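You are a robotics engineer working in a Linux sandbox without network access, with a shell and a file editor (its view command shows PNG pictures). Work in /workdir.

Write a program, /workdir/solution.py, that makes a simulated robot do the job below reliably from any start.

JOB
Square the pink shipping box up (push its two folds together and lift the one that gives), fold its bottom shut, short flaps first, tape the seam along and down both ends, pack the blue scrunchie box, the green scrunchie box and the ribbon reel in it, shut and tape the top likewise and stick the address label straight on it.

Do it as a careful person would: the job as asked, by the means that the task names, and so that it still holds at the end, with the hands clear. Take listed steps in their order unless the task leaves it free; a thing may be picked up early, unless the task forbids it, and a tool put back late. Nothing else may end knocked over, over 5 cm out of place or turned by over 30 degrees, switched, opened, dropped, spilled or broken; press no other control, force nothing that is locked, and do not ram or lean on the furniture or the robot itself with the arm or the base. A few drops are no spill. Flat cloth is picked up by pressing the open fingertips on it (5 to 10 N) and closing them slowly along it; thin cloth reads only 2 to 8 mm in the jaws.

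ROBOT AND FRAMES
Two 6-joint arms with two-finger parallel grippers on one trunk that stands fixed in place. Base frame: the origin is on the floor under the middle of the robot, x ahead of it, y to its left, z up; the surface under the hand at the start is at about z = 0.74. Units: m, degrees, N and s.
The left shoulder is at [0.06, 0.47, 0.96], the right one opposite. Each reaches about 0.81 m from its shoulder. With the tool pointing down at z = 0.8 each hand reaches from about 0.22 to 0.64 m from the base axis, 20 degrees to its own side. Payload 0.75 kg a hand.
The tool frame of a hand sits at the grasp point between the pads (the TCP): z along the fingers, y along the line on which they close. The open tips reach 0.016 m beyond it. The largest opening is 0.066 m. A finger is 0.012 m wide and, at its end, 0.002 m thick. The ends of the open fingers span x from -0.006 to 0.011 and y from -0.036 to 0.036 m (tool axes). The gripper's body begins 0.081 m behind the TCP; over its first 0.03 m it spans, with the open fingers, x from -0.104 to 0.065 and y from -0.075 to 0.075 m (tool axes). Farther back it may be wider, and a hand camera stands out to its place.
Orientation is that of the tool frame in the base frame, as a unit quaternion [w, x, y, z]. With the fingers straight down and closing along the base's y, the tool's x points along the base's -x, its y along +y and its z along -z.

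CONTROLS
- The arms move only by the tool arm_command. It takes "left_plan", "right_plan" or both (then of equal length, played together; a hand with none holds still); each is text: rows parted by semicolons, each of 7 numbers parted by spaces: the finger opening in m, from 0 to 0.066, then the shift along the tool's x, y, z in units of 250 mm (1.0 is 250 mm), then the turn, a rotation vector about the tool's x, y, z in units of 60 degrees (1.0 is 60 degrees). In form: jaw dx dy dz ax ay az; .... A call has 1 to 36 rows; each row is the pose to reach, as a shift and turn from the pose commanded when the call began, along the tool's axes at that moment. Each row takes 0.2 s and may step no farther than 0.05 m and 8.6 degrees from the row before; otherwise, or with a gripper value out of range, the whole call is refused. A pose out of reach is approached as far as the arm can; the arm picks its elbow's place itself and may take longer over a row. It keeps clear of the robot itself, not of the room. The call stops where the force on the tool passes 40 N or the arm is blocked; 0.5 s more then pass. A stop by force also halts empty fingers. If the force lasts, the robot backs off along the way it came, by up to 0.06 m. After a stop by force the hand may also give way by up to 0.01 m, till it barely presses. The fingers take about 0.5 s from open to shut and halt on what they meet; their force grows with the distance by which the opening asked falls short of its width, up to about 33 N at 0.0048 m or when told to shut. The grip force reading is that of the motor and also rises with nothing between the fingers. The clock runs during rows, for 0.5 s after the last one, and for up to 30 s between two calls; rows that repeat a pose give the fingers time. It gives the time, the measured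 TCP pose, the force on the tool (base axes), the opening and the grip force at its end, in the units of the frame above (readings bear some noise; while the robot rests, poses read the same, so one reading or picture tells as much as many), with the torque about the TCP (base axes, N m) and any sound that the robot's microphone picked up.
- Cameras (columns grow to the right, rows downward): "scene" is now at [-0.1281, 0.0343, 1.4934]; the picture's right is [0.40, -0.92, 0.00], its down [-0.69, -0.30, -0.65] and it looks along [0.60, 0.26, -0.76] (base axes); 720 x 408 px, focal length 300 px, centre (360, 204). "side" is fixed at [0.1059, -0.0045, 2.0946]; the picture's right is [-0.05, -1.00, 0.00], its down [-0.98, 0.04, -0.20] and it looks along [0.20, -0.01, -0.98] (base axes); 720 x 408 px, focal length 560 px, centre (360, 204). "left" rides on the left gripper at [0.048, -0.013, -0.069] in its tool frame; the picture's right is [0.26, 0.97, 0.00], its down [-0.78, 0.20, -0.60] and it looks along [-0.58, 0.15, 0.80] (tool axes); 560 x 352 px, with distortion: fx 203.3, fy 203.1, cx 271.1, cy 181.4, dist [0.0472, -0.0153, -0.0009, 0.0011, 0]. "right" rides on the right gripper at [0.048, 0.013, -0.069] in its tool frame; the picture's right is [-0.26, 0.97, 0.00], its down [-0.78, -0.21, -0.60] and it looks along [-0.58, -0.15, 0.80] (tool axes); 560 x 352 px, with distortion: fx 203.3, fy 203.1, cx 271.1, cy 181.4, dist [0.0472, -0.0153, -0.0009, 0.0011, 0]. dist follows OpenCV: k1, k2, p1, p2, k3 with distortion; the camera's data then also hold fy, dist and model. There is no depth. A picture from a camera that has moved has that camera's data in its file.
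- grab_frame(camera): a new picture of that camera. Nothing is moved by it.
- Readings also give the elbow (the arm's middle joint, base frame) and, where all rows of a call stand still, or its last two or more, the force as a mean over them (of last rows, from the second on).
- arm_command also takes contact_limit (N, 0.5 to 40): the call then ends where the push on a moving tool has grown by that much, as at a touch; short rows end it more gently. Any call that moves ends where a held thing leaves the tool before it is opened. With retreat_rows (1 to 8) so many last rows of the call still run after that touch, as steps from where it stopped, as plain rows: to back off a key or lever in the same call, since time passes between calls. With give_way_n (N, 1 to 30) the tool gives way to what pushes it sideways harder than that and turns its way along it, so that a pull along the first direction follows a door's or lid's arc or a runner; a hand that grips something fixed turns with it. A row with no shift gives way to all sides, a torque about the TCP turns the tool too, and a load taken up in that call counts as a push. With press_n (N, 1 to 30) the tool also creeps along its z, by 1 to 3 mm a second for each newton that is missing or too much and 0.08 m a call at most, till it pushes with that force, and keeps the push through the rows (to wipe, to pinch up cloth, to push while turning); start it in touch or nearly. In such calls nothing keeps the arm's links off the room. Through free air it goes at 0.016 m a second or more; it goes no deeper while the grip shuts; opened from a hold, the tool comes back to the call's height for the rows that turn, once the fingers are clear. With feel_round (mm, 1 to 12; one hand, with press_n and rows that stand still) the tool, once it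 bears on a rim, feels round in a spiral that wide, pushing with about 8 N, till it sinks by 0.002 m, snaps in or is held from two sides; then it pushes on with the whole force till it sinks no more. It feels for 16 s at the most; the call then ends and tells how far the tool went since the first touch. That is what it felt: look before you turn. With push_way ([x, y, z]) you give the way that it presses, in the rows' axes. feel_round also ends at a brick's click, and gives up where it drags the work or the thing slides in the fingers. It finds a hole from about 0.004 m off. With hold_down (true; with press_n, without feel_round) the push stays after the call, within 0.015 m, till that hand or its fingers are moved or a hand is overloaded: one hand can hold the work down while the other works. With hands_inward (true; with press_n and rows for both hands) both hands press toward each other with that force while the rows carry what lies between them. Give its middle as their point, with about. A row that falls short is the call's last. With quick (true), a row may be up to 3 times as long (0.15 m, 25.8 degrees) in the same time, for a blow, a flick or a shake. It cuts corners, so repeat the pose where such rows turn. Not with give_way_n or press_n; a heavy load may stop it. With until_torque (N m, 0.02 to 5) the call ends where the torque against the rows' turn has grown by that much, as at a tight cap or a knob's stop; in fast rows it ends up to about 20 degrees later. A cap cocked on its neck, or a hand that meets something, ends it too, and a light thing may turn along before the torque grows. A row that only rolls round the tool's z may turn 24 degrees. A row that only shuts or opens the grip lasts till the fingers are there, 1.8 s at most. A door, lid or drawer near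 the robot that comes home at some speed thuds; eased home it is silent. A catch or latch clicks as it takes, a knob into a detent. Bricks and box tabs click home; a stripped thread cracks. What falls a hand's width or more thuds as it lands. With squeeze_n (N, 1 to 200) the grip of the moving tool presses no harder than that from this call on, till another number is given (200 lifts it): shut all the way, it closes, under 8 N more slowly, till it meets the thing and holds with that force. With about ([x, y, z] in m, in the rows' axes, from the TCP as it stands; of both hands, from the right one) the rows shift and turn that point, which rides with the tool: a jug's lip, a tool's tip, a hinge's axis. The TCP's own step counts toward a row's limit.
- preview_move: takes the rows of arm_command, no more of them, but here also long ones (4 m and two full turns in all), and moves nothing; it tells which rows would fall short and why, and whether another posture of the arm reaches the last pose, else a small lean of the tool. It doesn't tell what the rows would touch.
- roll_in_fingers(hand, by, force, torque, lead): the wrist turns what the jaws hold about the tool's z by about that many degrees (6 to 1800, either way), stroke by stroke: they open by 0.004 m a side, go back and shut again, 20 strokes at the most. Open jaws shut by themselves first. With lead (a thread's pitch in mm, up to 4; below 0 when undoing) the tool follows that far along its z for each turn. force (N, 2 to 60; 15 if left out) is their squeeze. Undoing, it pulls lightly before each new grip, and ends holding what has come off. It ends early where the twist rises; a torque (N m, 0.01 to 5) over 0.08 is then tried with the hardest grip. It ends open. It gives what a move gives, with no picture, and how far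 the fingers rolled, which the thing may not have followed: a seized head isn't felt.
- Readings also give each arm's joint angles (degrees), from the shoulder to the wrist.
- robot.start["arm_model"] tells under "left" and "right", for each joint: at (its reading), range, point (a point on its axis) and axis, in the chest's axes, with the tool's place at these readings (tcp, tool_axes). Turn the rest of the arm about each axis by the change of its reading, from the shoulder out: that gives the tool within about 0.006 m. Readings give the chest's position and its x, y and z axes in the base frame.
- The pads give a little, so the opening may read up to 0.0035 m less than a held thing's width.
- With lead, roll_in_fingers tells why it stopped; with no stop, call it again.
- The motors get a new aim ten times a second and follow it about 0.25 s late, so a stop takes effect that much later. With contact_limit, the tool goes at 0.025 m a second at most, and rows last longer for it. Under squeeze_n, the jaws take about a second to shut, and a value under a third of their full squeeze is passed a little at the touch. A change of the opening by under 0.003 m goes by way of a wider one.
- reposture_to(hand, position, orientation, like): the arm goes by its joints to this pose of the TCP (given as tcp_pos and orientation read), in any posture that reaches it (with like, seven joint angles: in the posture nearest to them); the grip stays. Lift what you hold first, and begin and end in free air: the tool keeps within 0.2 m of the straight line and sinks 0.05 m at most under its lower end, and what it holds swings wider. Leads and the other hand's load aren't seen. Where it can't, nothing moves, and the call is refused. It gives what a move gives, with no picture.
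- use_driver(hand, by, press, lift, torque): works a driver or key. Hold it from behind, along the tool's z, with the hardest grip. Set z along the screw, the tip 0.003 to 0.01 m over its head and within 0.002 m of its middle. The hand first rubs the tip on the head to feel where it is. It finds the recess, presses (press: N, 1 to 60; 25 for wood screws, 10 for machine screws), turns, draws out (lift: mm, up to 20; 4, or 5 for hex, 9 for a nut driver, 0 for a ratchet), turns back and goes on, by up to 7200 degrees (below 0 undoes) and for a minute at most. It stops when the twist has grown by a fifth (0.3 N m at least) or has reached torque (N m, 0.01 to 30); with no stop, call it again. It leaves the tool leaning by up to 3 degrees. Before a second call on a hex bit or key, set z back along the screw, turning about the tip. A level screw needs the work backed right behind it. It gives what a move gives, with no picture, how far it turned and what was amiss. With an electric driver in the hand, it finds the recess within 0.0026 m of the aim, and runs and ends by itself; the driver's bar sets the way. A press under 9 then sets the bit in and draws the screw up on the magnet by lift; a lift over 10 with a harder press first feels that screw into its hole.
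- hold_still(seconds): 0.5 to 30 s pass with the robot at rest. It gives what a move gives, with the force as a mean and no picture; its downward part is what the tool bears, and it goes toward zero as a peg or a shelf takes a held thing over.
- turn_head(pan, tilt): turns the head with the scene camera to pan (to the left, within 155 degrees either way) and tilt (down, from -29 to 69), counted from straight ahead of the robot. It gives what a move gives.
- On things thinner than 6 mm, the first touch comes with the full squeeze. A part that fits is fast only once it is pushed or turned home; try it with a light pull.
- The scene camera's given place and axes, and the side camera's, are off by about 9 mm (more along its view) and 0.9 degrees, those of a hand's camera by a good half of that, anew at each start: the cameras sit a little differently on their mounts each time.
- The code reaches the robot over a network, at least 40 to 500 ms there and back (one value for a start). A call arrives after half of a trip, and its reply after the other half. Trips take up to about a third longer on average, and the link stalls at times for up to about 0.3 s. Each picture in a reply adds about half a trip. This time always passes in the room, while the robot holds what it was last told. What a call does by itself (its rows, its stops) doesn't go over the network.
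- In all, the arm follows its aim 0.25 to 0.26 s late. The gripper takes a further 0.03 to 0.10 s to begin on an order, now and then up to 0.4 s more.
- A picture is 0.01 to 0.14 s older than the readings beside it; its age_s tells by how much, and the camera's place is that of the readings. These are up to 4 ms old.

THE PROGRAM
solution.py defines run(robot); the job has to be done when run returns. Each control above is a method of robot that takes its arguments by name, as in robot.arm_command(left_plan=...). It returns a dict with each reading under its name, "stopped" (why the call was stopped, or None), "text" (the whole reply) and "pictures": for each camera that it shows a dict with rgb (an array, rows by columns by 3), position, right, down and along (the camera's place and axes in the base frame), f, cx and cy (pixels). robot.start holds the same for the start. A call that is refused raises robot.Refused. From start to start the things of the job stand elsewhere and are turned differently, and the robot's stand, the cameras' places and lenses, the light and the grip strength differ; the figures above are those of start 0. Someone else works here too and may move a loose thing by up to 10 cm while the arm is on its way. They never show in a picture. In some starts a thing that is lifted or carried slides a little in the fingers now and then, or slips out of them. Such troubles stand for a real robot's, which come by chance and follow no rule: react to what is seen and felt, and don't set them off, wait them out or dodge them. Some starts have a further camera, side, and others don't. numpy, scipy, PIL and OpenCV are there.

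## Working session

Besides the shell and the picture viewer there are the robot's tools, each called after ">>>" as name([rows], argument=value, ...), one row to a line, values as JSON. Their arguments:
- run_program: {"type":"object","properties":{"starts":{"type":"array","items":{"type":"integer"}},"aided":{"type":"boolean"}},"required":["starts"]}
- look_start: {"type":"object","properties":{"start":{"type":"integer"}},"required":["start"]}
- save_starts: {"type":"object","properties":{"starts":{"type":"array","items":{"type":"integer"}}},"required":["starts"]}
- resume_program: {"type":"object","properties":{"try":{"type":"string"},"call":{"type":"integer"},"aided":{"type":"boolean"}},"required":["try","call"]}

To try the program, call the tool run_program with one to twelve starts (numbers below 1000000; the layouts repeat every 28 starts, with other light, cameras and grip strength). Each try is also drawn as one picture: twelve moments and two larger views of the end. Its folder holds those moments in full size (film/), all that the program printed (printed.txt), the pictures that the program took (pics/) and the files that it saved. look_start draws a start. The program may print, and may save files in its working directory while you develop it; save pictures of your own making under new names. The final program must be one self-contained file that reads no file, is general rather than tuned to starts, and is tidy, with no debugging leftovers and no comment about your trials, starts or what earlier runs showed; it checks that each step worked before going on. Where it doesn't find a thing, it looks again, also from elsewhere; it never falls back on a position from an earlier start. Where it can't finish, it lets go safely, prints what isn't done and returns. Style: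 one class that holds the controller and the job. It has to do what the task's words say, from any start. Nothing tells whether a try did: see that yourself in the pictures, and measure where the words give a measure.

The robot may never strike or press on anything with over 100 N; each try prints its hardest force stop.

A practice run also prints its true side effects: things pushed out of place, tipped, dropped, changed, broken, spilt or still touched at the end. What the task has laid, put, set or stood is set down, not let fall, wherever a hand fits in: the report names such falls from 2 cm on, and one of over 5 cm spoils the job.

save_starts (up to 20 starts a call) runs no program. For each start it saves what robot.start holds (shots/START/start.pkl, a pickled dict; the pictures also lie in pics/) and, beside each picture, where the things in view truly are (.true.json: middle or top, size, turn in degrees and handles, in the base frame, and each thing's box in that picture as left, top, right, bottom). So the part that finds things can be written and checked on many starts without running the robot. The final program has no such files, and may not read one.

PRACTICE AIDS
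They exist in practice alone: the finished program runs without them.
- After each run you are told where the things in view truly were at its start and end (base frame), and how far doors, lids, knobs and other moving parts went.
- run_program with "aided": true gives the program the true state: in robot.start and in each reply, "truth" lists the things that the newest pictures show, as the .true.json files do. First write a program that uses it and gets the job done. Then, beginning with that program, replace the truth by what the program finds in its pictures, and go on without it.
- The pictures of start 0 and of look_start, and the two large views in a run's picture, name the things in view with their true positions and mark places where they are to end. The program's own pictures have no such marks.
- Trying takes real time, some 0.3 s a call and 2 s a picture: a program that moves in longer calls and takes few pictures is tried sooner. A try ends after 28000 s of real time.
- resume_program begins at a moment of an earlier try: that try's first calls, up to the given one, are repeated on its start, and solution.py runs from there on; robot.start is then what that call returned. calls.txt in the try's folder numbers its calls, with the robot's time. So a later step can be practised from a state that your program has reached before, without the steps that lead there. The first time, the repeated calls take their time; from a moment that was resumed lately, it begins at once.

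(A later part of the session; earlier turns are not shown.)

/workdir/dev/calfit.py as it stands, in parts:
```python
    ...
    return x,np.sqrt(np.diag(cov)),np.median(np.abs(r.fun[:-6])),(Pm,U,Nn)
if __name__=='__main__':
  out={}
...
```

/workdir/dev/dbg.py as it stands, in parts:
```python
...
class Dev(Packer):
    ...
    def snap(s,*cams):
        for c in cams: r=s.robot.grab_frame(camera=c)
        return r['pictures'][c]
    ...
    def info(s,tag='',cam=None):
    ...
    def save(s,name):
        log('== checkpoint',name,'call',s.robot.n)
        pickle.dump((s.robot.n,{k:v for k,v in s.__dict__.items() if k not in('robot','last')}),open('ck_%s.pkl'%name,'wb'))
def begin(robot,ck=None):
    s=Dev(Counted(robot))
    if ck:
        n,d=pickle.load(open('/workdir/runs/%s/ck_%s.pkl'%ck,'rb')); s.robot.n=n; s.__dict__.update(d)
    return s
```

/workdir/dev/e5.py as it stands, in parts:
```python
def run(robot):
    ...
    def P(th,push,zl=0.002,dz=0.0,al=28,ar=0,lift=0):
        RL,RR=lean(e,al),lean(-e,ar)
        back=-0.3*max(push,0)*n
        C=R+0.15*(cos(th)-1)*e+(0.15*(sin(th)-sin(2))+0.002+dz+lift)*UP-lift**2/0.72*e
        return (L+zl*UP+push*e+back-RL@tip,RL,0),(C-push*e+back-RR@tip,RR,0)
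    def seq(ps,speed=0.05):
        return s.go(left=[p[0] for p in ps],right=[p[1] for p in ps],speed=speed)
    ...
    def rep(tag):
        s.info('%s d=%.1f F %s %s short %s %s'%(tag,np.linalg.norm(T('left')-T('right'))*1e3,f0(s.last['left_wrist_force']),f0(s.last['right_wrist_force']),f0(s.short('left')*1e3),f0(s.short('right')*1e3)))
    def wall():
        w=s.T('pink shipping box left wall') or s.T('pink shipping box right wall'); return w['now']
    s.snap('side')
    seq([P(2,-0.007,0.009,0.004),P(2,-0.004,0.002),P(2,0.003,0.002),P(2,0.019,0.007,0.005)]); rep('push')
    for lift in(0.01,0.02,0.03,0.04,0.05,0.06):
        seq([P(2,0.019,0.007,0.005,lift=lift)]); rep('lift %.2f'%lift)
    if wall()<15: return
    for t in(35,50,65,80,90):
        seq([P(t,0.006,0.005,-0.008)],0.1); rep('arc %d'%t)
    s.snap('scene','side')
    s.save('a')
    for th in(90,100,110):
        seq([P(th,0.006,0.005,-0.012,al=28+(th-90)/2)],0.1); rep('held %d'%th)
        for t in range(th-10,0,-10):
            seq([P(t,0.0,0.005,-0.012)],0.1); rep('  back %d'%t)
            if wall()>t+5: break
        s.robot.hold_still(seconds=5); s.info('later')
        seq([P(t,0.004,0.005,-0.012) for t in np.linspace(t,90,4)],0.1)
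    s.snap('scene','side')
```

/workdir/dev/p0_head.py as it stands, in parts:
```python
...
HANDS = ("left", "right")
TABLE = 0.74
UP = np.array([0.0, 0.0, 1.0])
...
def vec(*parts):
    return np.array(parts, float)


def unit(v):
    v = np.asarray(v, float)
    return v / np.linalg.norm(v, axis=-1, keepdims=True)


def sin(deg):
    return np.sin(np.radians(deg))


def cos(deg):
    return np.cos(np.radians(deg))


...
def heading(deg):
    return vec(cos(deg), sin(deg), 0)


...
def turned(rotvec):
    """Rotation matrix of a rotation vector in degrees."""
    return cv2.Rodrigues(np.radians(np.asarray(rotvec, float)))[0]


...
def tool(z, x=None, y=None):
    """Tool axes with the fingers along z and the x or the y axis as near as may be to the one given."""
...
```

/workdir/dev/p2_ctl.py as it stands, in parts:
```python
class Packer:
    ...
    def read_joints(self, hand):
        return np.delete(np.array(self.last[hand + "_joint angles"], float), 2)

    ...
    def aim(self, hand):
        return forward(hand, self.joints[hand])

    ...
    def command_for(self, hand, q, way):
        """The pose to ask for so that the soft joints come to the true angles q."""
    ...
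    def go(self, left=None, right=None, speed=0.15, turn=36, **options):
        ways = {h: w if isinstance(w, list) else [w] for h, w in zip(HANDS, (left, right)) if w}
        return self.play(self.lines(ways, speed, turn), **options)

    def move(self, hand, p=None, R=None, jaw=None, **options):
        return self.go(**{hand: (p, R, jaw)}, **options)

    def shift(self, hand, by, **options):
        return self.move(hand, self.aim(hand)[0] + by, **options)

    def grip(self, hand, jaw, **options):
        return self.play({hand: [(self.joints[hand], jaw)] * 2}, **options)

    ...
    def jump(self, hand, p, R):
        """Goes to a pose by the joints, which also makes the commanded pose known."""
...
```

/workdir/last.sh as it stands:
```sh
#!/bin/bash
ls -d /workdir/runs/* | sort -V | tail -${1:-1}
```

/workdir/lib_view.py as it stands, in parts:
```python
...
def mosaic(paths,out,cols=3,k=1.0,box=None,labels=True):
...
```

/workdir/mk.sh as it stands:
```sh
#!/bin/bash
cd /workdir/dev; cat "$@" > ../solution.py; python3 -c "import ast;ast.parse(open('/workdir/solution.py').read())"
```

```bash
cd /workdir; cat $(./last.sh)/log.txt | cut -c1-420
```

```text
    push d=364.5 F [-9 25 10] [-5 -22 -2] short [11 17 -1] [8 -23 -2] BOX [0.405 0.022 0.743] yaw -86.0 tilt 1 Lw=2.3
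    lift 0.01 d=364.0 F [-8 24 12] [-1 -19 -7] short [11 16 -1] [7 -24 -4] BOX [0.405 0.021 0.743] yaw -86.0 tilt 1 Lw=4.9
    lift 0.02 d=362.9 F [-8 24 11] [0 -18 -5] short [11 16 -1] [8 -23 -3] BOX [0.405 0.021 0.743] yaw -86.0 tilt 0 Ft=0.3 Lw=9.9
    lift 0.03 d=361.6 F [-7 24 11] [-0 -17 -5] short [11 16 -1] [9 -22 -2] BOX [0.405 0.021 0.743] yaw -86.0 tilt 0 Ft=0.3 Lw=14.2
    lift 0.04 d=359.4 F [-7 21 9] [-0 -16 -4] short [11 15 -1] [8 -20 -1] BOX [0.405 0.020 0.743] yaw -86.0 tilt 0 Ft=0.3 Lw=18.9
    lift 0.05 d=356.8 F [-5 19 6] [-0 -15 -3] short [11 15 -1] [9 -17 1] BOX [0.405 0.020 0.743] yaw -86.0 tilt 0 Ft=0.3 Lw=23.6
    lift 0.06 d=353.8 F [-5 18 10] [0 -12 -4] short [10 14 -1] [8 -15 2] BOX [0.405 0.018 0.743] yaw -86.0 tilt 1 Ft=0.3 Lw=28.4
    arc 35 d=350.6 F [7 1 -6] [-8 -18 5] short [5 4 1] [9 -15 3] BOX [0.405 0.022 0.743] yaw -85.0 tilt 1 Ft=0.3 Lw=32.2
    arc 50 d=332.3 F [6 3 -5] [-1 -10 0] short [4 7 1] [10 -11 8] BOX [0.404 0.023 0.743] yaw -84.0 tilt 1 Ft=0.3 Lw=49.9
    arc 65 d=308.6 F [4 3 -5] [-9 -14 10] short [3 7 1] [9 -9 11] BOX [0.404 0.023 0.743] yaw -84.0 tilt 1 Ft=0.3 Lw=66.7
    arc 80 d=293.7 F [6 9 -6] [-10 -28 8] short [7 11 1] [17 -21 7] BOX [0.408 0.027 0.744] yaw -84.0 tilt 1 Ft=0.4 Lw=75.5
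#24 t30 l [0.391 0.133 0.760] e [11.8 16.4 0.5] [0.1 0.3 2.0] F [2 0 2] w0.0 q [36 35 107 48 28 -91]
#24 t30 r [0.409 -0.078 0.897] e [31.3 -41.5 4.5] [-3.3 -1.7 -3.2] F [10 8 7] w0.3 q [46 37 65 -6 78 -46]
   >> stopped in row 2 (right hand): the force on the tool passed its limit at 40 N (the readings are from after the stop); the commanded pose is now the measured one
    arc 90 d=295.0 F [2 0 2] [10 8 7] short [0 0 0] [-0 0 1] BOX [0.417 0.033 0.743] yaw -82.0 tilt 1 Ft=0.9 Lw=74.9
== checkpoint a call 26
#27 t32 l [0.391 0.133 0.760] e [12.0 16.4 0.5] [0.2 0.3 2.4] F [2 1 6] w0.0 q [36 35 107 48 28 -91]
#27 t32 r [0.409 -0.078 0.893] e [32.4 -40.5 8.8] [-3.0 -2.0 -3.5] F [8 7 7] w0.3 q [46 37 65 -6 77 -46]
   >> stopped in row 3 (right hand): the force on the tool passed its limit at 40 N (the readings are from after the stop); the commanded pose is now the measured one
    held 90 d=294.3 F [2 1 6] [8 7 7] short [-1 0 0] [0 -0 1] BOX [0.417 0.033 0.744] yaw -82.0 tilt 1 Ft=0.9 Lw=75.3
      back 80 d=293.6 F [8 4 -3] [14 2 8] short [8 9 1] [13 -11 11] BOX [0.410 0.031 0.743] yaw -85.0 tilt 1 Ft=0.9 Lw=75.4
      back 70 d=300.8 F [4 2 -3] [10 5 8] short [4 6 0] [4 -1 12] BOX [0.405 0.028 0.743] yaw -85.0 tilt 1 Ft=0.9 Lw=71.2
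      back 60 d=319.1 F [6 2 -3] [10 3 6] short [3 5 0] [5 -4 9] BOX [0.404 0.028 0.743] yaw -85.0 tilt 1 Ft=0.9 Lw=59.8
      back 50 d=334.3 F [6 1 -2] [10 2 5] short [3 5 1] [4 -5 6] BOX [0.404 0.028 0.743] yaw -85.0 tilt 1 Ft=0.9 Lw=48.6
      back 40 d=344.7 F [5 2 -3] [5 -1 5] short [3 5 1] [4 -3 7] BOX [0.404 0.028 0.743] yaw -85.0 tilt 1 Ft=0.9 Lw=39.3
      back 30 d=356.6 F [5 2 -2] [3 -4 7] short [2 5 1] [3 -6 -2] BOX [0.403 0.029 0.743] yaw -85.0 tilt 1 Ft=0.9 Lw=25.9
      back 20 d=362.6 F [4 1 -3] [3 -2 4] short [2 5 1] [1 -4 -3] BOX [0.403 0.029 0.743] yaw -85.0 tilt 1 Ft=0.9 Lw=15.8
      back 10 d=365.9 F [3 2 -3] [2 -0 4] short [2 4 1] [-1 -2 -2] BOX [0.402 0.028 0.743] yaw -86.0 tilt 1 Lw=6
    later BOX [0.402 0.028 0.743] yaw -86.0 tilt 1 Lw=5.5
#37 t52 l [0.391 0.135 0.760] e [3.8 7.6 0.5] [0.0 0.9 1.9] F [-1 3 4] w0.0 q [37 35 107 48 28 -90]
#37 t52 r [0.410 -0.080 0.893] e [27.1 -47.7 5.5] [-2.7 -1.5 -2.4] F [10 8 6] w0.0 q [45 35 69 -6 76 -47]
   >> stopped in row 13 (right hand): the force on the tool passed its limit at 40 N (the readings are from after the stop); the commanded pose is now the measured one
#38 t53 l [0.391 0.134 0.759] e [4.6 10.2 1.3] [1.5 1.6 2.9] F [1 1 3] w0.0 q [35 35 109 58 28 -100]
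#38 t53 r [0.407 -0.052 0.890] e [39.8 -65.2 10.1] [-3.1 -1.7 -4.0] F [13 10 7] w0.0 q [45 39 63 -6 79 -46]
   >> stopped in row 5 (right hand): the force on the tool passed its limit at 40 N (the readings are from after the stop); the commanded pose is now the measured one
    held 100 d=289.3 F [1 1 3] [13 10 7] short [0 0 1] [-0 -0 1] BOX [0.418 0.028 0.744] yaw -79.0 tilt 1 Ft=0.9 Lw=78.2
      back 90 d=294.0 F [-6 22 0] [16 -12 6] short [7 12 0] [25 -35 6] BOX [0.415 0.034 0.743] yaw -82.0 tilt 1 Lw=75.3
      back 80 d=294.1 F [-5 14 -2] [13 1 6] short [6 11 1] [8 -13 8] BOX [0.408 0.033 0.744] yaw -85.0 tilt 1 Lw=75
      back 70 d=300.4 F [-3 8 -2] [10 6 7] short [3 6 2] [1 -2 10] BOX [0.404 0.028 0.744] yaw -86.0 tilt 1 Lw=71.2
      back 60 d=318.0 F [-3 7 -1] [9 4 6] short [3 6 2] [1 -4 8] BOX [0.404 0.028 0.744] yaw -86.0 tilt 1 Lw=60.4
      back 50 d=332.2 F [-2 6 -2] [11 2 4] short [3 5 2] [0 -3 7] BOX [0.404 0.028 0.744] yaw -86.0 tilt 1 Lw=50.1
      back 40 d=343.5 F [-2 6 -1] [6 0 5] short [3 5 2] [-1 -2 7] BOX [0.404 0.028 0.744] yaw -86.0 tilt 1 Lw=40.3
      back 30 d=356.0 F [-1 6 -2] [4 -5 7] short [3 5 2] [-1 -6 -1] BOX [0.404 0.029 0.744] yaw -86.0 tilt 1 Lw=27.1
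      back 20 d=362.6 F [-1 7 -2] [3 -4 6] short [4 5 3] [-2 -4 -3] BOX [0.404 0.029 0.744] yaw -86.0 tilt 1 Lw=16.6
      back 10 d=366.4 F [-2 6 -2] [3 -1 4] short [4 5 3] [-3 -3 -3] BOX [0.404 0.029 0.744] yaw -86.0 tilt 1 Lw=6.7
    later BOX [0.404 0.028 0.744] yaw -87.0 tilt 1 Lw=6.2
#49 t74 l [0.391 0.135 0.760] e [4.2 8.6 0.6] [0.5 0.8 1.5] F [-2 4 5] w0.0 q [37 35 107 47 28 -90]
#49 t74 r [0.410 -0.080 0.893] e [22.4 -49.7 3.9] [-2.4 -1.0 -1.7] F [12 7 7] w0.0 q [45 35 71 -5 75 -48]
   >> stopped in row 13 (right hand): the force on the tool passed its limit at 40 N (the readings are from after the stop); the commanded pose is now the measured one
#50 t76 l [0.390 0.135 0.758] e [10.1 14.1 2.3] [3.5 1.7 3.5] F [0 2 4] w0.0 q [34 35 110 67 28 -110]
#50 t76 r [0.405 -0.027 0.884] e [45.7 -79.5 17.4] [-2.5 -2.3 -4.1] F [12 10 6] w0.0 q [46 40 60 -6 79 -45]
   >> stopped in row 6 (right hand): the force on the tool passed its limit at 40 N (the readings are from after the stop); the commanded pose is now the measured one
    held 110 d=283.2 F [0 2 4] [12 10 6] short [-0 0 1] [-0 -0 -0] BOX [0.424 0.033 0.744] yaw -79.0 tilt 1 Fb=0.2 Ft=0.9 Lw=81.2
#51 t78 l [0.392 0.139 0.760] e [14.7 18.2 3.0] [-1.0 -0.3 3.1] F [3 1 1] w0.0 q [34 34 108 51 27 -95]
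#51 t78 r [0.409 -0.058 0.890] e [41.5 -49.2 8.7] [-3.4 -2.2 -4.4] F [8 7 4] w0.0 q [46 41 59 -6 80 -44]
   >> stopped in row 4 (right hand): the force on the tool passed its limit at 40 N (the readings are from after the stop); the commanded pose is now the measured one
      back 100 d=289.5 F [3 1 1] [8 7 4] short [-1 1 0] [0 -0 0] BOX [0.426 0.040 0.742] yaw -80.0 tilt 0 Ft=0.9 Lt=0.2 Lw=77.1
      back 90 d=286.4 F [-6 23 15] [16 -6 6] short [10 13 3] [23 -28 7] BOX [0.419 0.034 0.742] yaw -84.0 tilt 0 Fb=0.2 Lt=0.2 Lw=77.8
      back 80 d=285.6 F [-3 16 14] [12 5 7] short [8 8 3] [7 -6 9] BOX [0.413 0.029 0.742] yaw -87.0 tilt 0 Fb=0.2 Lt=0.2 Lw=78.1
      back 70 d=296.5 F [-4 11 11] [9 6 7] short [1 3 1] [3 -0 11] BOX [0.408 0.023 0.742] yaw -86.0 tilt 0 Fb=0.2 Lt=0.2 Lw=73.1
      back 60 d=314.5 F [-4 9 10] [7 3 9] short [0 2 1] [3 -2 10] BOX [0.408 0.023 0.742] yaw -86.0 tilt 0 Fb=0.2 Lt=0.2 Lw=62.7
      back 50 d=330.2 F [-4 8 10] [8 1 7] short [0 2 1] [3 -4 9] BOX [0.408 0.025 0.743] yaw -86.0 tilt 1 Fb=0.2 Lt=0.2 Lw=51.9
      back 40 d=343.1 F [-4 10 11] [6 -2 6] short [0 2 1] [3 -4 8] BOX [0.408 0.025 0.743] yaw -86.0 tilt 1 Fb=0.2 Lt=0.2 Lw=41.4
      back 30 d=355.7 F [-4 10 12] [3 -6 9] short [0 2 1] [3 -8 1] BOX [0.408 0.026 0.743] yaw -86.0 tilt 1 Fb=0.2 Lt=0.2 Lw=28.4
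      back 20 d=362.5 F [-4 10 11] [3 -5 6] short [0 2 1] [0 -7 -1] BOX [0.407 0.026 0.743] yaw -86.0 tilt 1 Fb=0.2 Lt=0.2 Lw=17.7
      back 10 d=366.9 F [-4 9 12] [4 -4 4] short [0 2 1] [0 -5 -2] BOX [0.407 0.026 0.743] yaw -86.0 tilt 1 Fb=0.2 Lt=0.2 Lw=7.3
    later BOX [0.407 0.026 0.743] yaw -86.0 tilt 1 Fb=0.2 Lt=0.2 Lw=6.2
#62 t98 l [0.391 0.135 0.760] e [2.0 6.2 0.7] [-0.4 1.3 2.0] F [1 3 7] w0.0 q [37 35 108 49 28 -91]
#62 t98 r [0.410 -0.080 0.893] e [30.1 -48.8 2.9] [-3.1 -1.0 -2.1] F [12 9 7] w0.0 q [45 36 68 -6 76 -48]
   >> stopped in row 13 (right hand): the force on the tool passed its limit at 40 N (the readings are from after the stop); the commanded pose is now the measured one
```

```bash
cd /workdir/dev
python3 - <<'EOF'
s=open('e5.py').read()
i=s.index("    for t in(35,50,65,80,90)")
s=s[:i]+'''    s.save('a')
    for t in(35,50,65,70):
        seq([P(t,0.005,0.005,0.0)],0.1); rep('arc %d'%t)
    s.save('b')
    s.robot.hold_still(seconds=5); rep('held')
    for k in range(4):
        s.shift('right',0.006*(e*cos(10*k)+UP*sin(10*k)),speed=0.03); rep('out')
    s.shift('right',0.03*UP+0.02*e); rep('up')
    s.shift('right',0.03*UP+0.02*e); rep('up')
    s.robot.hold_still(seconds=5); rep('later')
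    s.snap('scene','side')
'''
open('e5.py','w').write(s)
EOF
../mk.sh p0_head.py p2_ctl.py dbg.py e5.py
```

```text
(no output)
```

>>> resume_program(try="008_start3", call=11, aided=true)

```text
start 3: the program ran to its end; ended at 47 s after 22 calls; force stops 0; side effects: none; picture: runs/015_start3/film.png
truly, at the start (base frame, m): pink shipping box middle [0.402, 0.024, 0.742], turned -85.0 degrees; scrunchie box middle [0.341, 0.204, 0.757], turned -80.0 degrees; pink shipping box inside top [0.36, 0.02, 0.818], turned -85.0 degrees; scrunchie box middle [0.426, 0.267, 0.757], turned -85.0 degrees; ribbon reel middle [0.524, 0.184, 0.753], turned -153.0 degrees; address label middle [0.596, 0.204, 0.816], turned -77.0 degrees; pink shipping box left bottom flap middle [0.317, 0.047, 0.748], turned to 0.0 degrees (shut 90.0, open 0.0); pink shipping box front bottom flap middle [0.316, 0.017, 0.742], turned to 0.0 degrees (shut 90.0, open 0.0); pink shipping box back bottom flap middle [0.328, -0.133, 0.751], turned to 0.0 degrees (shut 90.0, open 0.0); pink shipping box left wall middle [0.399, 0.054, 0.748], turned to 2.0 degrees (shut 90.0, open 0.0); pink shipping box back wall middle [0.414, -0.126, 0.751], turned to 178.0 degrees (shut 90.0, open 0.0); pink shipping box left top flap middle [0.481, 0.06, 0.748], turned to 0.0 degrees (shut 90.0, open 0.0); pink shipping box front top flap middle [0.488, 0.031, 0.742], turned to 0.0 degrees (shut 90.0, open 0.0); pink shipping box back top flap middle [0.5, -0.119, 0.751], turned to 0.0 degrees (shut 90.0, open 0.0); label feeder middle [0.647, 0.216, 0.777], turned -77.0 degrees; yellow rag middle [0.543, 0.608, 0.863], its own corners [[0.454, 0.68, 0.863], [0.472, 0.523,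 0.863], [0.628, 0.538, 0.866], [0.611, 0.694, 0.863]], 100% lying open
truly, at the end (base frame, m): pink shipping box middle [0.401, 0.015, 0.742], turned -86.0 degrees; scrunchie box middle [0.338, 0.217, 0.757], turned -80.0 degrees; pink shipping box inside top [0.359, 0.012, 0.818], turned -86.0 degrees; scrunchie box middle [0.426, 0.267, 0.757], turned -85.0 degrees; ribbon reel middle [0.524, 0.184, 0.753], turned -153.0 degrees; address label middle [0.596, 0.204, 0.816], turned -77.0 degrees; pink shipping box left wall middle [0.398, 0.054, 0.779], turned to 26.8 degrees (shut 90.0, open 0.0); pink shipping box left top flap middle [0.48, 0.06, 0.779], turned to 0.0 degrees (shut 90.0, open 0.0); pink shipping box left bottom flap middle [0.315, 0.047, 0.779], turned to 0.0 degrees (shut 90.0, open 0.0); pink shipping box front top flap middle [0.487, 0.021, 0.742], turned to 0.2 degrees (shut 90.0, open 0.0); pink shipping box front bottom flap middle [0.314, 0.008, 0.742], turned to 0.0 degrees (shut 90.0, open 0.0); pink shipping box back wall middle [0.411, -0.119, 0.813], turned to 153.2 degrees (shut 90.0, open 0.0); pink shipping box back top flap middle [0.497, -0.112, 0.813], turned to 0.0 degrees (shut 90.0, open 0.0); pink shipping box back bottom flap middle [0.325, -0.125, 0.813], turned to 0.0 degrees (shut 90.0, open 0.0); pink shipping box right wall middle [0.414, -0.158, 0.776], turned to 26.8 degrees (shut 90.0, open 0.0); pink shipping box right top flap middle [0.496, -0.151, 0.776], turned to -0.0 degrees (shut 90.0, open 0.0)
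truly, parts that move: pink shipping box left bottom flap turns from 90 (shut) to 0 (open) degrees: 0 at the start, 0 to 0 on the way, 0 at the end; pink shipping box front bottom flap turns from 90 (shut) to 0 (open) degrees: 0 at the start, 0 to 0 on the way, 0 at the end; pink shipping box back bottom flap turns from 90 (shut) to 0 (open) degrees: 0 at the start, 0 to 0 on the way, 0 at the end; pink shipping box left wall turns from 90 (shut) to 0 (open) degrees: 2 at the start, 2 to 74.8 on the way, 26.8 at the end; pink shipping box back wall turns from 90 (shut) to 0 (open) degrees: 178 at the start, 105.2 to 178 on the way, 153.2 at the end; pink shipping box left top flap turns from 90 (shut) to 0 (open) degrees: 0 at the start, 0 to 0 on the way, 0 at the end; pink shipping box front top flap turns from 90 (shut) to 0 (open) degrees: 0 at the start, 0 to 0.3 on the way, 0.2 at the end; pink shipping box back top flap turns from 90 (shut) to 0 (open) degrees: 0 at the start, 0 to 0 on the way, 0 at the end
```

```bash
cd /workdir; cat $(./last.sh)/log.txt | cut -c1-420 | tail -n +7
```

```text
    lift 0.06 d=353.3 F [-4 19 10] [-0 -14 -4] short [10 14 -1] [9 -15 3] BOX [0.405 0.018 0.743] yaw -85.0 tilt 1 Ft=0.3 Lw=28.6
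== checkpoint a call 19
    arc 35 d=348.0 F [7 -1 -5] [-2 -8 -4] short [4 3 1] [7 -10 2] BOX [0.403 0.021 0.743] yaw -84.0 tilt 1 Ft=0.3 Lw=35.4
    arc 50 d=329.5 F [6 -1 -8] [0 -6 -4] short [4 4 1] [7 -8 4] BOX [0.403 0.022 0.743] yaw -84.0 tilt 1 Ft=0.3 Lw=52.2
    arc 65 d=305.4 F [6 -2 -7] [-8 -13 3] short [3 4 1] [6 -6 5] BOX [0.403 0.021 0.743] yaw -85.0 tilt 1 Ft=0.3 Lw=68.5
    arc 70 d=296.6 F [5 -1 -7] [-8 -13 4] short [3 4 1] [6 -5 5] BOX [0.403 0.021 0.744] yaw -84.0 tilt 1 Ft=0.3 Lw=73.7
== checkpoint b call 23
    held d=296.6 F [5 -1 -7] [-8 -13 4] short [3 4 1] [6 -5 5] BOX [0.402 0.021 0.744] yaw -84.0 tilt 1 Ft=0.2 Lw=74.8
    out d=296.6 F [4 -1 -5] [11 10 1] short [2 4 2] [3 -0 5] BOX [0.402 0.021 0.744] yaw -85.0 tilt 1 Ft=0.2 Lw=73.8
    out d=300.4 F [3 -0 -6] [11 10 -2] short [2 4 2] [2 -0 2] BOX [0.401 0.020 0.744] yaw -85.0 tilt 1 Ft=0.2 Lw=71.8
    out d=306.1 F [2 -0 -4] [12 10 -0] short [2 3 2] [1 -1 1] BOX [0.401 0.020 0.746] yaw -85.0 tilt 0 Ft=0.2 Lw=68.3
    out d=312.3 F [3 0 -5] [11 10 -1] short [2 3 3] [-0 -2 0] BOX [0.400 0.020 0.749] yaw -85.0 tilt 1 Ft=0.2 Lw=64.5
    up d=341.2 F [2 -2 -4] [11 10 -1] short [1 2 3] [-0 1 2] BOX [0.401 0.015 0.742] yaw -86.0 tilt 0 Ft=0.2 Lw=26.8
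    up d=372.7 F [2 -1 -4] [-1 -1 -6] short [1 2 3] [-1 1 1] BOX [0.401 0.015 0.742] yaw -86.0 tilt 0 Ft=0.2 Lw=26.8
    later d=372.7 F [2 -1 -4] [-1 -1 -6] short [1 2 3] [-1 1 1] BOX [0.401 0.015 0.742] yaw -86.0 tilt 0 Ft=0.2 Lw=26.8
```

```bash
cd /workdir
cat > dev/layouts.py <<'EOF'
import json,glob,numpy as np,cv2
def things(i):
    out={}
    for f in glob.glob('/workdir/shots/%d/pics/*.true.json'%i):
        d=json.load(open(f)); d=d if isinstance(d,list) else d.get('things',d)
        for t in d:
            k=t['name']+(str(t['centre']) if t['name']=='scrunchie box' else '')
            out[k]=t
    return list(out.values())
if __name__=='__main__':
    S=330; tiles=[]
    for i in range(28):
        im=np.full((int(0.75*S),int(1.15*S),3),255,np.uint8)
        px=lambda p:(int((0.45-p[1])*S),int((0.9-p[0])*S))
        def rect(c,sz,yaw,col):
            e=np.array([np.cos(np.radians(yaw)),np.sin(np.radians(yaw))]);n=np.array([-e[1],e[0]])
            P=[np.array(c[:2])+a*e*sz[0]/2+b*n*sz[1]/2 for a,b in((1,1),(1,-1),(-1,-1),(-1,1))]
            cv2.polylines(im,[np.array([px(p) for p in P])],True,col,1,cv2.LINE_AA)
        for x in(0.2,0.4,0.6,0.8): cv2.line(im,px((x,1)),px((x,-1)),(225,225,225))
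        for y in(-.6,-.4,-0.2,0,0.2,.4): cv2.line(im,px((0,y)),px((1,y)),(225,225,225) if y else (150,150,150))
        for t in things(i):
            n=t['name']
            if n=='pink shipping box':
                e=np.array([np.cos(np.radians(t['yaw'])),np.sin(np.radians(t['yaw']))])
                rect(np.array(t['centre'][:2])+0.075*e,(0.36,0.246),t['yaw'],(200,0,255))
            elif 'size' in t and 'centre' in t and 'yaw' in t:
                col={'scrunchie box':(0,150,0),'ribbon reel':(150,0,100),'red tape gun':(0,0,255),'address label':(255,0,0)}.get(n,(80,80,80))
                rect(t['centre'],t['size'],t['yaw'],col)
        cv2.putText(im,str(i),(3,15),0,0.55,(0,0,0),2); cv2.rectangle(im,(0,0),im.shape[1::-1],(0,0,0),2)
        tiles.append(im)
    tiles+= [tiles[0]*0]*2
    cv2.imwrite('/workdir/tmp/a.png',np.vstack([np.hstack(tiles[k:k+5]) for k in range(0,30,5)]))
EOF
python3 dev/layouts.py
```

```text
(no output)
```

View /workdir/tmp/a.png

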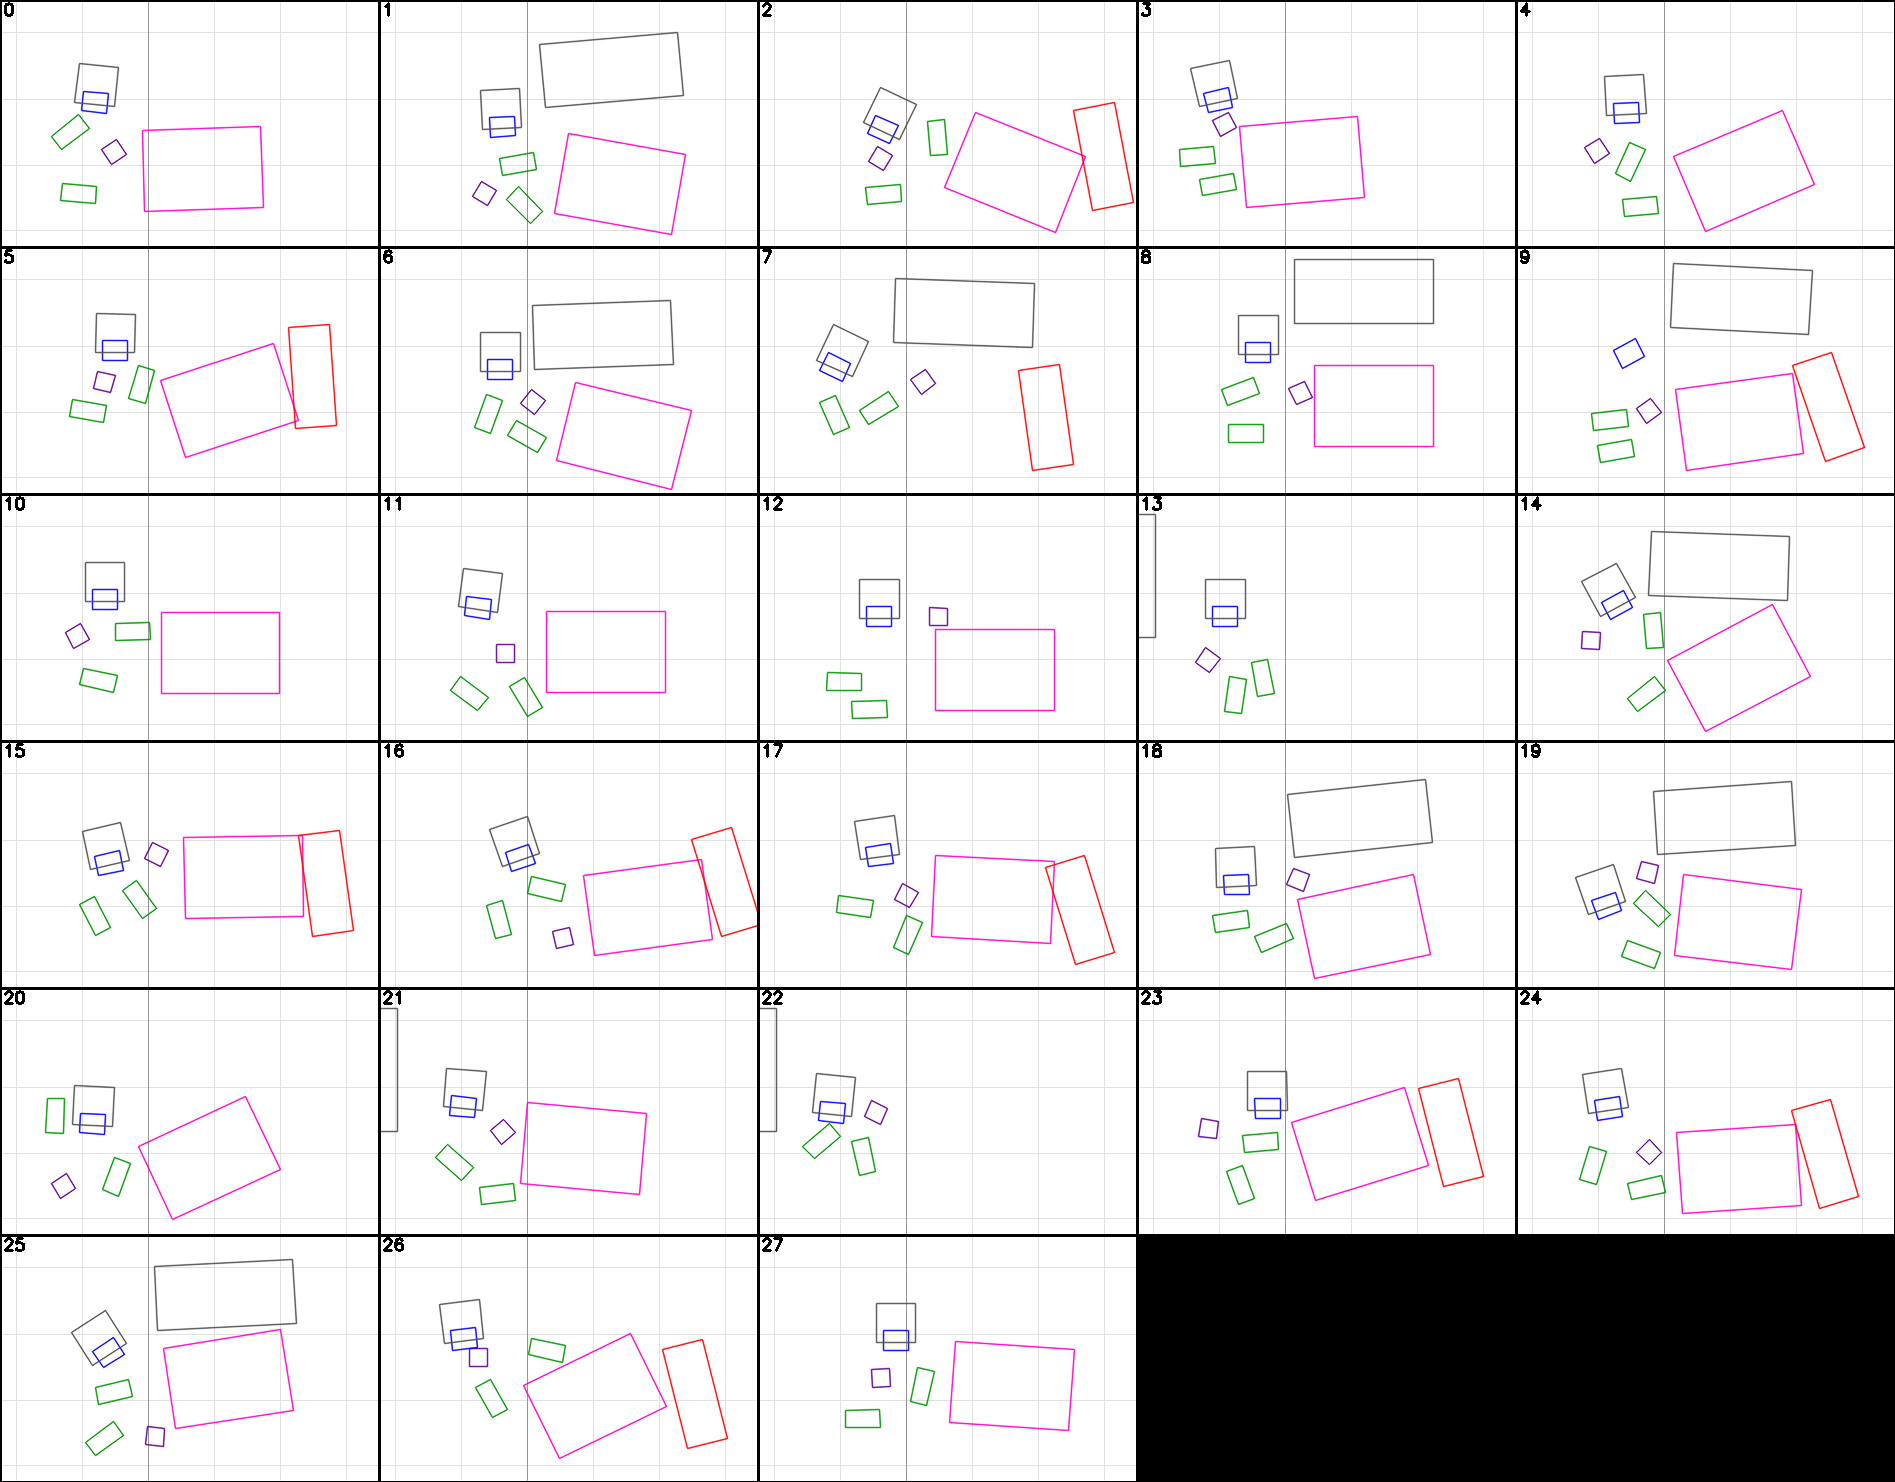

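```bash
cd /workdir/dev; cat > e7.py <<'EOF'
def run(robot):
    s=begin(robot,('015_start3','b')); s.robot.n=N0
    for h in HANDS:
        s.joints[h]=s.read_joints(h)+s.offset[h]
    s.sent['right']=s.command_for('right',s.joints['right'],s.way['right'])
    e=heading(-86); n=np.cross(UP,e)
    s.shift('left',0.12*UP-0.01*e,speed=0.1)
    s.jump('left',vec(0.33,0.25,1.0),tool(-UP,x=vec(-1,0,0)))
    z=unit((n*cos(30)-e*sin(30))*cos(12)-UP*sin(12)); R=tool(z,y=-UP)
    g=vec(0.325,-0.125,0.813)-0.018*n+0.03*e
    s.move('right',vec(0.36,-0.28,0.98),jaw=0.04)
    s.jump('right',g-0.06*z+0.1*UP,R)
    s.move('right',g-0.055*z); s.snap('right'); s.move('right',g,speed=0.06); s.snap('right'); 
    s.grip('right',0); s.snap('side'); s.info('gripped')
    s.shift('right',0.08*UP); s.info('lifted'); s.snap('scene','side')
    s.save('a')
    Rd=turned(-90*e)@tool(n*cos(30)-e*sin(30),y=-UP)
    Rd=Rd if Rd[2,2]<0 else turned(90*e)@tool(n*cos(30)-e*sin(30),y=-UP)
    p=vec(0.46,-0.10,TABLE+0.246-0.02+0.03)
    s.go(right=[(s.aim('right')[0]+0.08*UP,),(p,Rd)],turn=25); s.snap('side'); s.info('hanging')
    s.shift('right',-0.032*UP,speed=0.04); s.info('down')
    s.grip('right',0.03); s.info('open'); s.shift('right',-0.06*Rd[:,2]); s.snap('right','scene','side'); s.info('free')
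    s.save('b')
EOF
tail -3 ../runs/015_start3/calls.txt; sed -i "1i N0=$(tail -1 ../runs/015_start3/calls.txt | cut -d' ' -f1)" e7.py; ../mk.sh p0_head.py p2_ctl.py dbg.py e7.py
```

```text
31 46.2 s hold_still
32 46.5 s grab_frame
33 47.0 s grab_frame
```

>>> resume_program(try="015_start3", call=33, aided=true)

```text
start 3: the program ran to its end; ended at 75 s after 21 calls; force stops 0; side effects: none; picture: runs/016_start3/film.png
truly, at the start (base frame, m): pink shipping box middle [0.402, 0.024, 0.742], turned -85.0 degrees; scrunchie box middle [0.341, 0.204, 0.757], turned -80.0 degrees; pink shipping box inside top [0.36, 0.02, 0.818], turned -85.0 degrees; scrunchie box middle [0.426, 0.267, 0.757], turned -85.0 degrees; ribbon reel middle [0.524, 0.184, 0.753], turned -153.0 degrees; address label middle [0.596, 0.204, 0.816], turned -77.0 degrees; pink shipping box left bottom flap middle [0.317, 0.047, 0.748], turned to 0.0 degrees (shut 90.0, open 0.0); pink shipping box front bottom flap middle [0.316, 0.017, 0.742], turned to 0.0 degrees (shut 90.0, open 0.0); pink shipping box back bottom flap middle [0.328, -0.133, 0.751], turned to 0.0 degrees (shut 90.0, open 0.0); pink shipping box left wall middle [0.399, 0.054, 0.748], turned to 2.0 degrees (shut 90.0, open 0.0); pink shipping box back wall middle [0.414, -0.126, 0.751], turned to 178.0 degrees (shut 90.0, open 0.0); pink shipping box left top flap middle [0.481, 0.06, 0.748], turned to 0.0 degrees (shut 90.0, open 0.0); pink shipping box front top flap middle [0.488, 0.031, 0.742], turned to 0.0 degrees (shut 90.0, open 0.0); pink shipping box back top flap middle [0.5, -0.119, 0.751], turned to 0.0 degrees (shut 90.0, open 0.0); label feeder middle [0.647, 0.216,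 0.777], turned -77.0 degrees; yellow rag middle [0.543, 0.608, 0.863], its own corners [[0.454, 0.68, 0.863], [0.472, 0.523, 0.863], [0.628, 0.538, 0.866], [0.611, 0.694, 0.863]], 100% lying open
truly, at the end (base frame, m): pink shipping box middle [0.401, 0.015, 0.742], turned -86.0 degrees; scrunchie box middle [0.338, 0.217, 0.757], turned -80.0 degrees; pink shipping box inside top [0.359, 0.012, 0.818], turned -86.0 degrees; scrunchie box middle [0.426, 0.267, 0.757], turned -85.0 degrees; ribbon reel middle [0.524, 0.184, 0.753], turned -153.0 degrees; address label middle [0.596, 0.204, 0.816], turned -77.0 degrees; pink shipping box back wall middle [0.411, -0.119, 0.813], turned to 153.2 degrees (shut 90.0, open 0.0); pink shipping box left bottom flap middle [0.315, 0.047, 0.779], turned to 0.0 degrees (shut 90.0, open 0.0); pink shipping box left wall middle [0.398, 0.054, 0.779], turned to 26.8 degrees (shut 90.0, open 0.0); pink shipping box back top flap middle [0.497, -0.112, 0.813], turned to 0.0 degrees (shut 90.0, open 0.0); pink shipping box back bottom flap middle [0.325, -0.125, 0.813], turned to 0.0 degrees (shut 90.0, open 0.0); pink shipping box left top flap middle [0.48, 0.06, 0.779], turned to 0.0 degrees (shut 90.0, open 0.0); pink shipping box right bottom flap middle [0.331, -0.164, 0.776], turned to -0.0 degrees (shut 90.0, open 0.0); pink shipping box front bottom flap middle [0.314, 0.008, 0.742], turned to 0.0 degrees (shut 90.0, open 0.0); pink shipping box front top flap middle [0.487, 0.021, 0.742], turned to 0.2 degrees (shut 90.0, open 0.0); label feeder middle [0.647, 0.216, 0.777], turned -77.0 degrees
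truly, parts that move: pink shipping box left bottom flap turns from 90 (shut) to 0 (open) degrees: 0 at the start, 0 to 0 on the way, 0 at the end; pink shipping box front bottom flap turns from 90 (shut) to 0 (open) degrees: 0 at the start, 0 to 0 on the way, 0 at the end; pink shipping box back bottom flap turns from 90 (shut) to 0 (open) degrees: 0 at the start, 0 to 0 on the way, 0 at the end; pink shipping box left wall turns from 90 (shut) to 0 (open) degrees: 2 at the start, 2 to 74.8 on the way, 26.8 at the end; pink shipping box back wall turns from 90 (shut) to 0 (open) degrees: 178 at the start, 105.2 to 178 on the way, 153.2 at the end; pink shipping box left top flap turns from 90 (shut) to 0 (open) degrees: 0 at the start, 0 to 0 on the way, 0 at the end; pink shipping box front top flap turns from 90 (shut) to 0 (open) degrees: 0 at the start, 0 to 0.3 on the way, 0.2 at the end; pink shipping box back top flap turns from 90 (shut) to 0 (open) degrees: 0 at the start, 0 to 0 on the way, 0 at the end
```

```bash
cd /workdir; cat $(./last.sh)/log.txt | cut -c1-420; ls $(./last.sh)/pics/*.png
```

```text
   >> right hand out of reach, approached as far as the arm can: row 2 (row 2: the arm would meet the robot's body; short by 0.023 m and 0.0 degrees)
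   >> right hand out of reach, approached as far as the arm can: row 1 (row 1: the arm would meet the robot's body; short by 0.008 m and 0.0 degrees)
    gripped BOX [0.401 0.015 0.742] yaw -86.0 tilt 0 red tape gun [0.446, -0.415, 0.769] yaw 11.0 tilt 0 Ft=0.2 Lw=26.8
    lifted BOX [0.401 0.015 0.742] yaw -86.0 tilt 0 red tape gun [0.446, -0.415, 0.769] yaw 11.0 tilt 0 Ft=0.2 Lw=26.8
== checkpoint a call 46
    hanging BOX [0.401 0.015 0.742] yaw -86.0 tilt 0 Ft=0.2 Lw=26.8
    down BOX [0.401 0.015 0.742] yaw -86.0 tilt 0 Ft=0.2 Lw=26.8
    open BOX [0.401 0.015 0.742] yaw -86.0 tilt 0 Ft=0.2 Lw=26.8
    free BOX [0.401 0.015 0.742] yaw -86.0 tilt 0 Ft=0.2 Lw=26.8
== checkpoint b call 54
/workdir/runs/016_start3/pics/043_side.png
/workdir/runs/016_start3/pics/051_right.png
/workdir/runs/016_start3/pics/053_right.png
/workdir/runs/016_start3/pics/055_side.png
/workdir/runs/016_start3/pics/058_scene.png
/workdir/runs/016_start3/pics/059_side.png
/workdir/runs/016_start3/pics/062_side.png
/workdir/runs/016_start3/pics/066_right.png
/workdir/runs/016_start3/pics/068_scene.png
/workdir/runs/016_start3/pics/069_side.png
```

```bash
cd /workdir; python3 -c "
from lib_view import *
R='runs/016_start3/pics/'
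mosaic([R+'051_right.png',R+'053_right.png',R+'055_side.png',R+'058_scene.png'],'tmp/a.png',2,1.2)
"; cat runs/016_start3/calls.txt | tail -24 | head -12
```

```text
31 46.2 s hold_still
32 46.5 s grab_frame
33 47.0 s grab_frame
34 49.4 s arm_command
35 51.8 s reposture_to
36 53.5 s arm_command
37 57.1 s reposture_to
38 58.3 s arm_command
39 58.6 s grab_frame
40 59.8 s arm_command
41 60.1 s grab_frame
42 61.7 s arm_command
```

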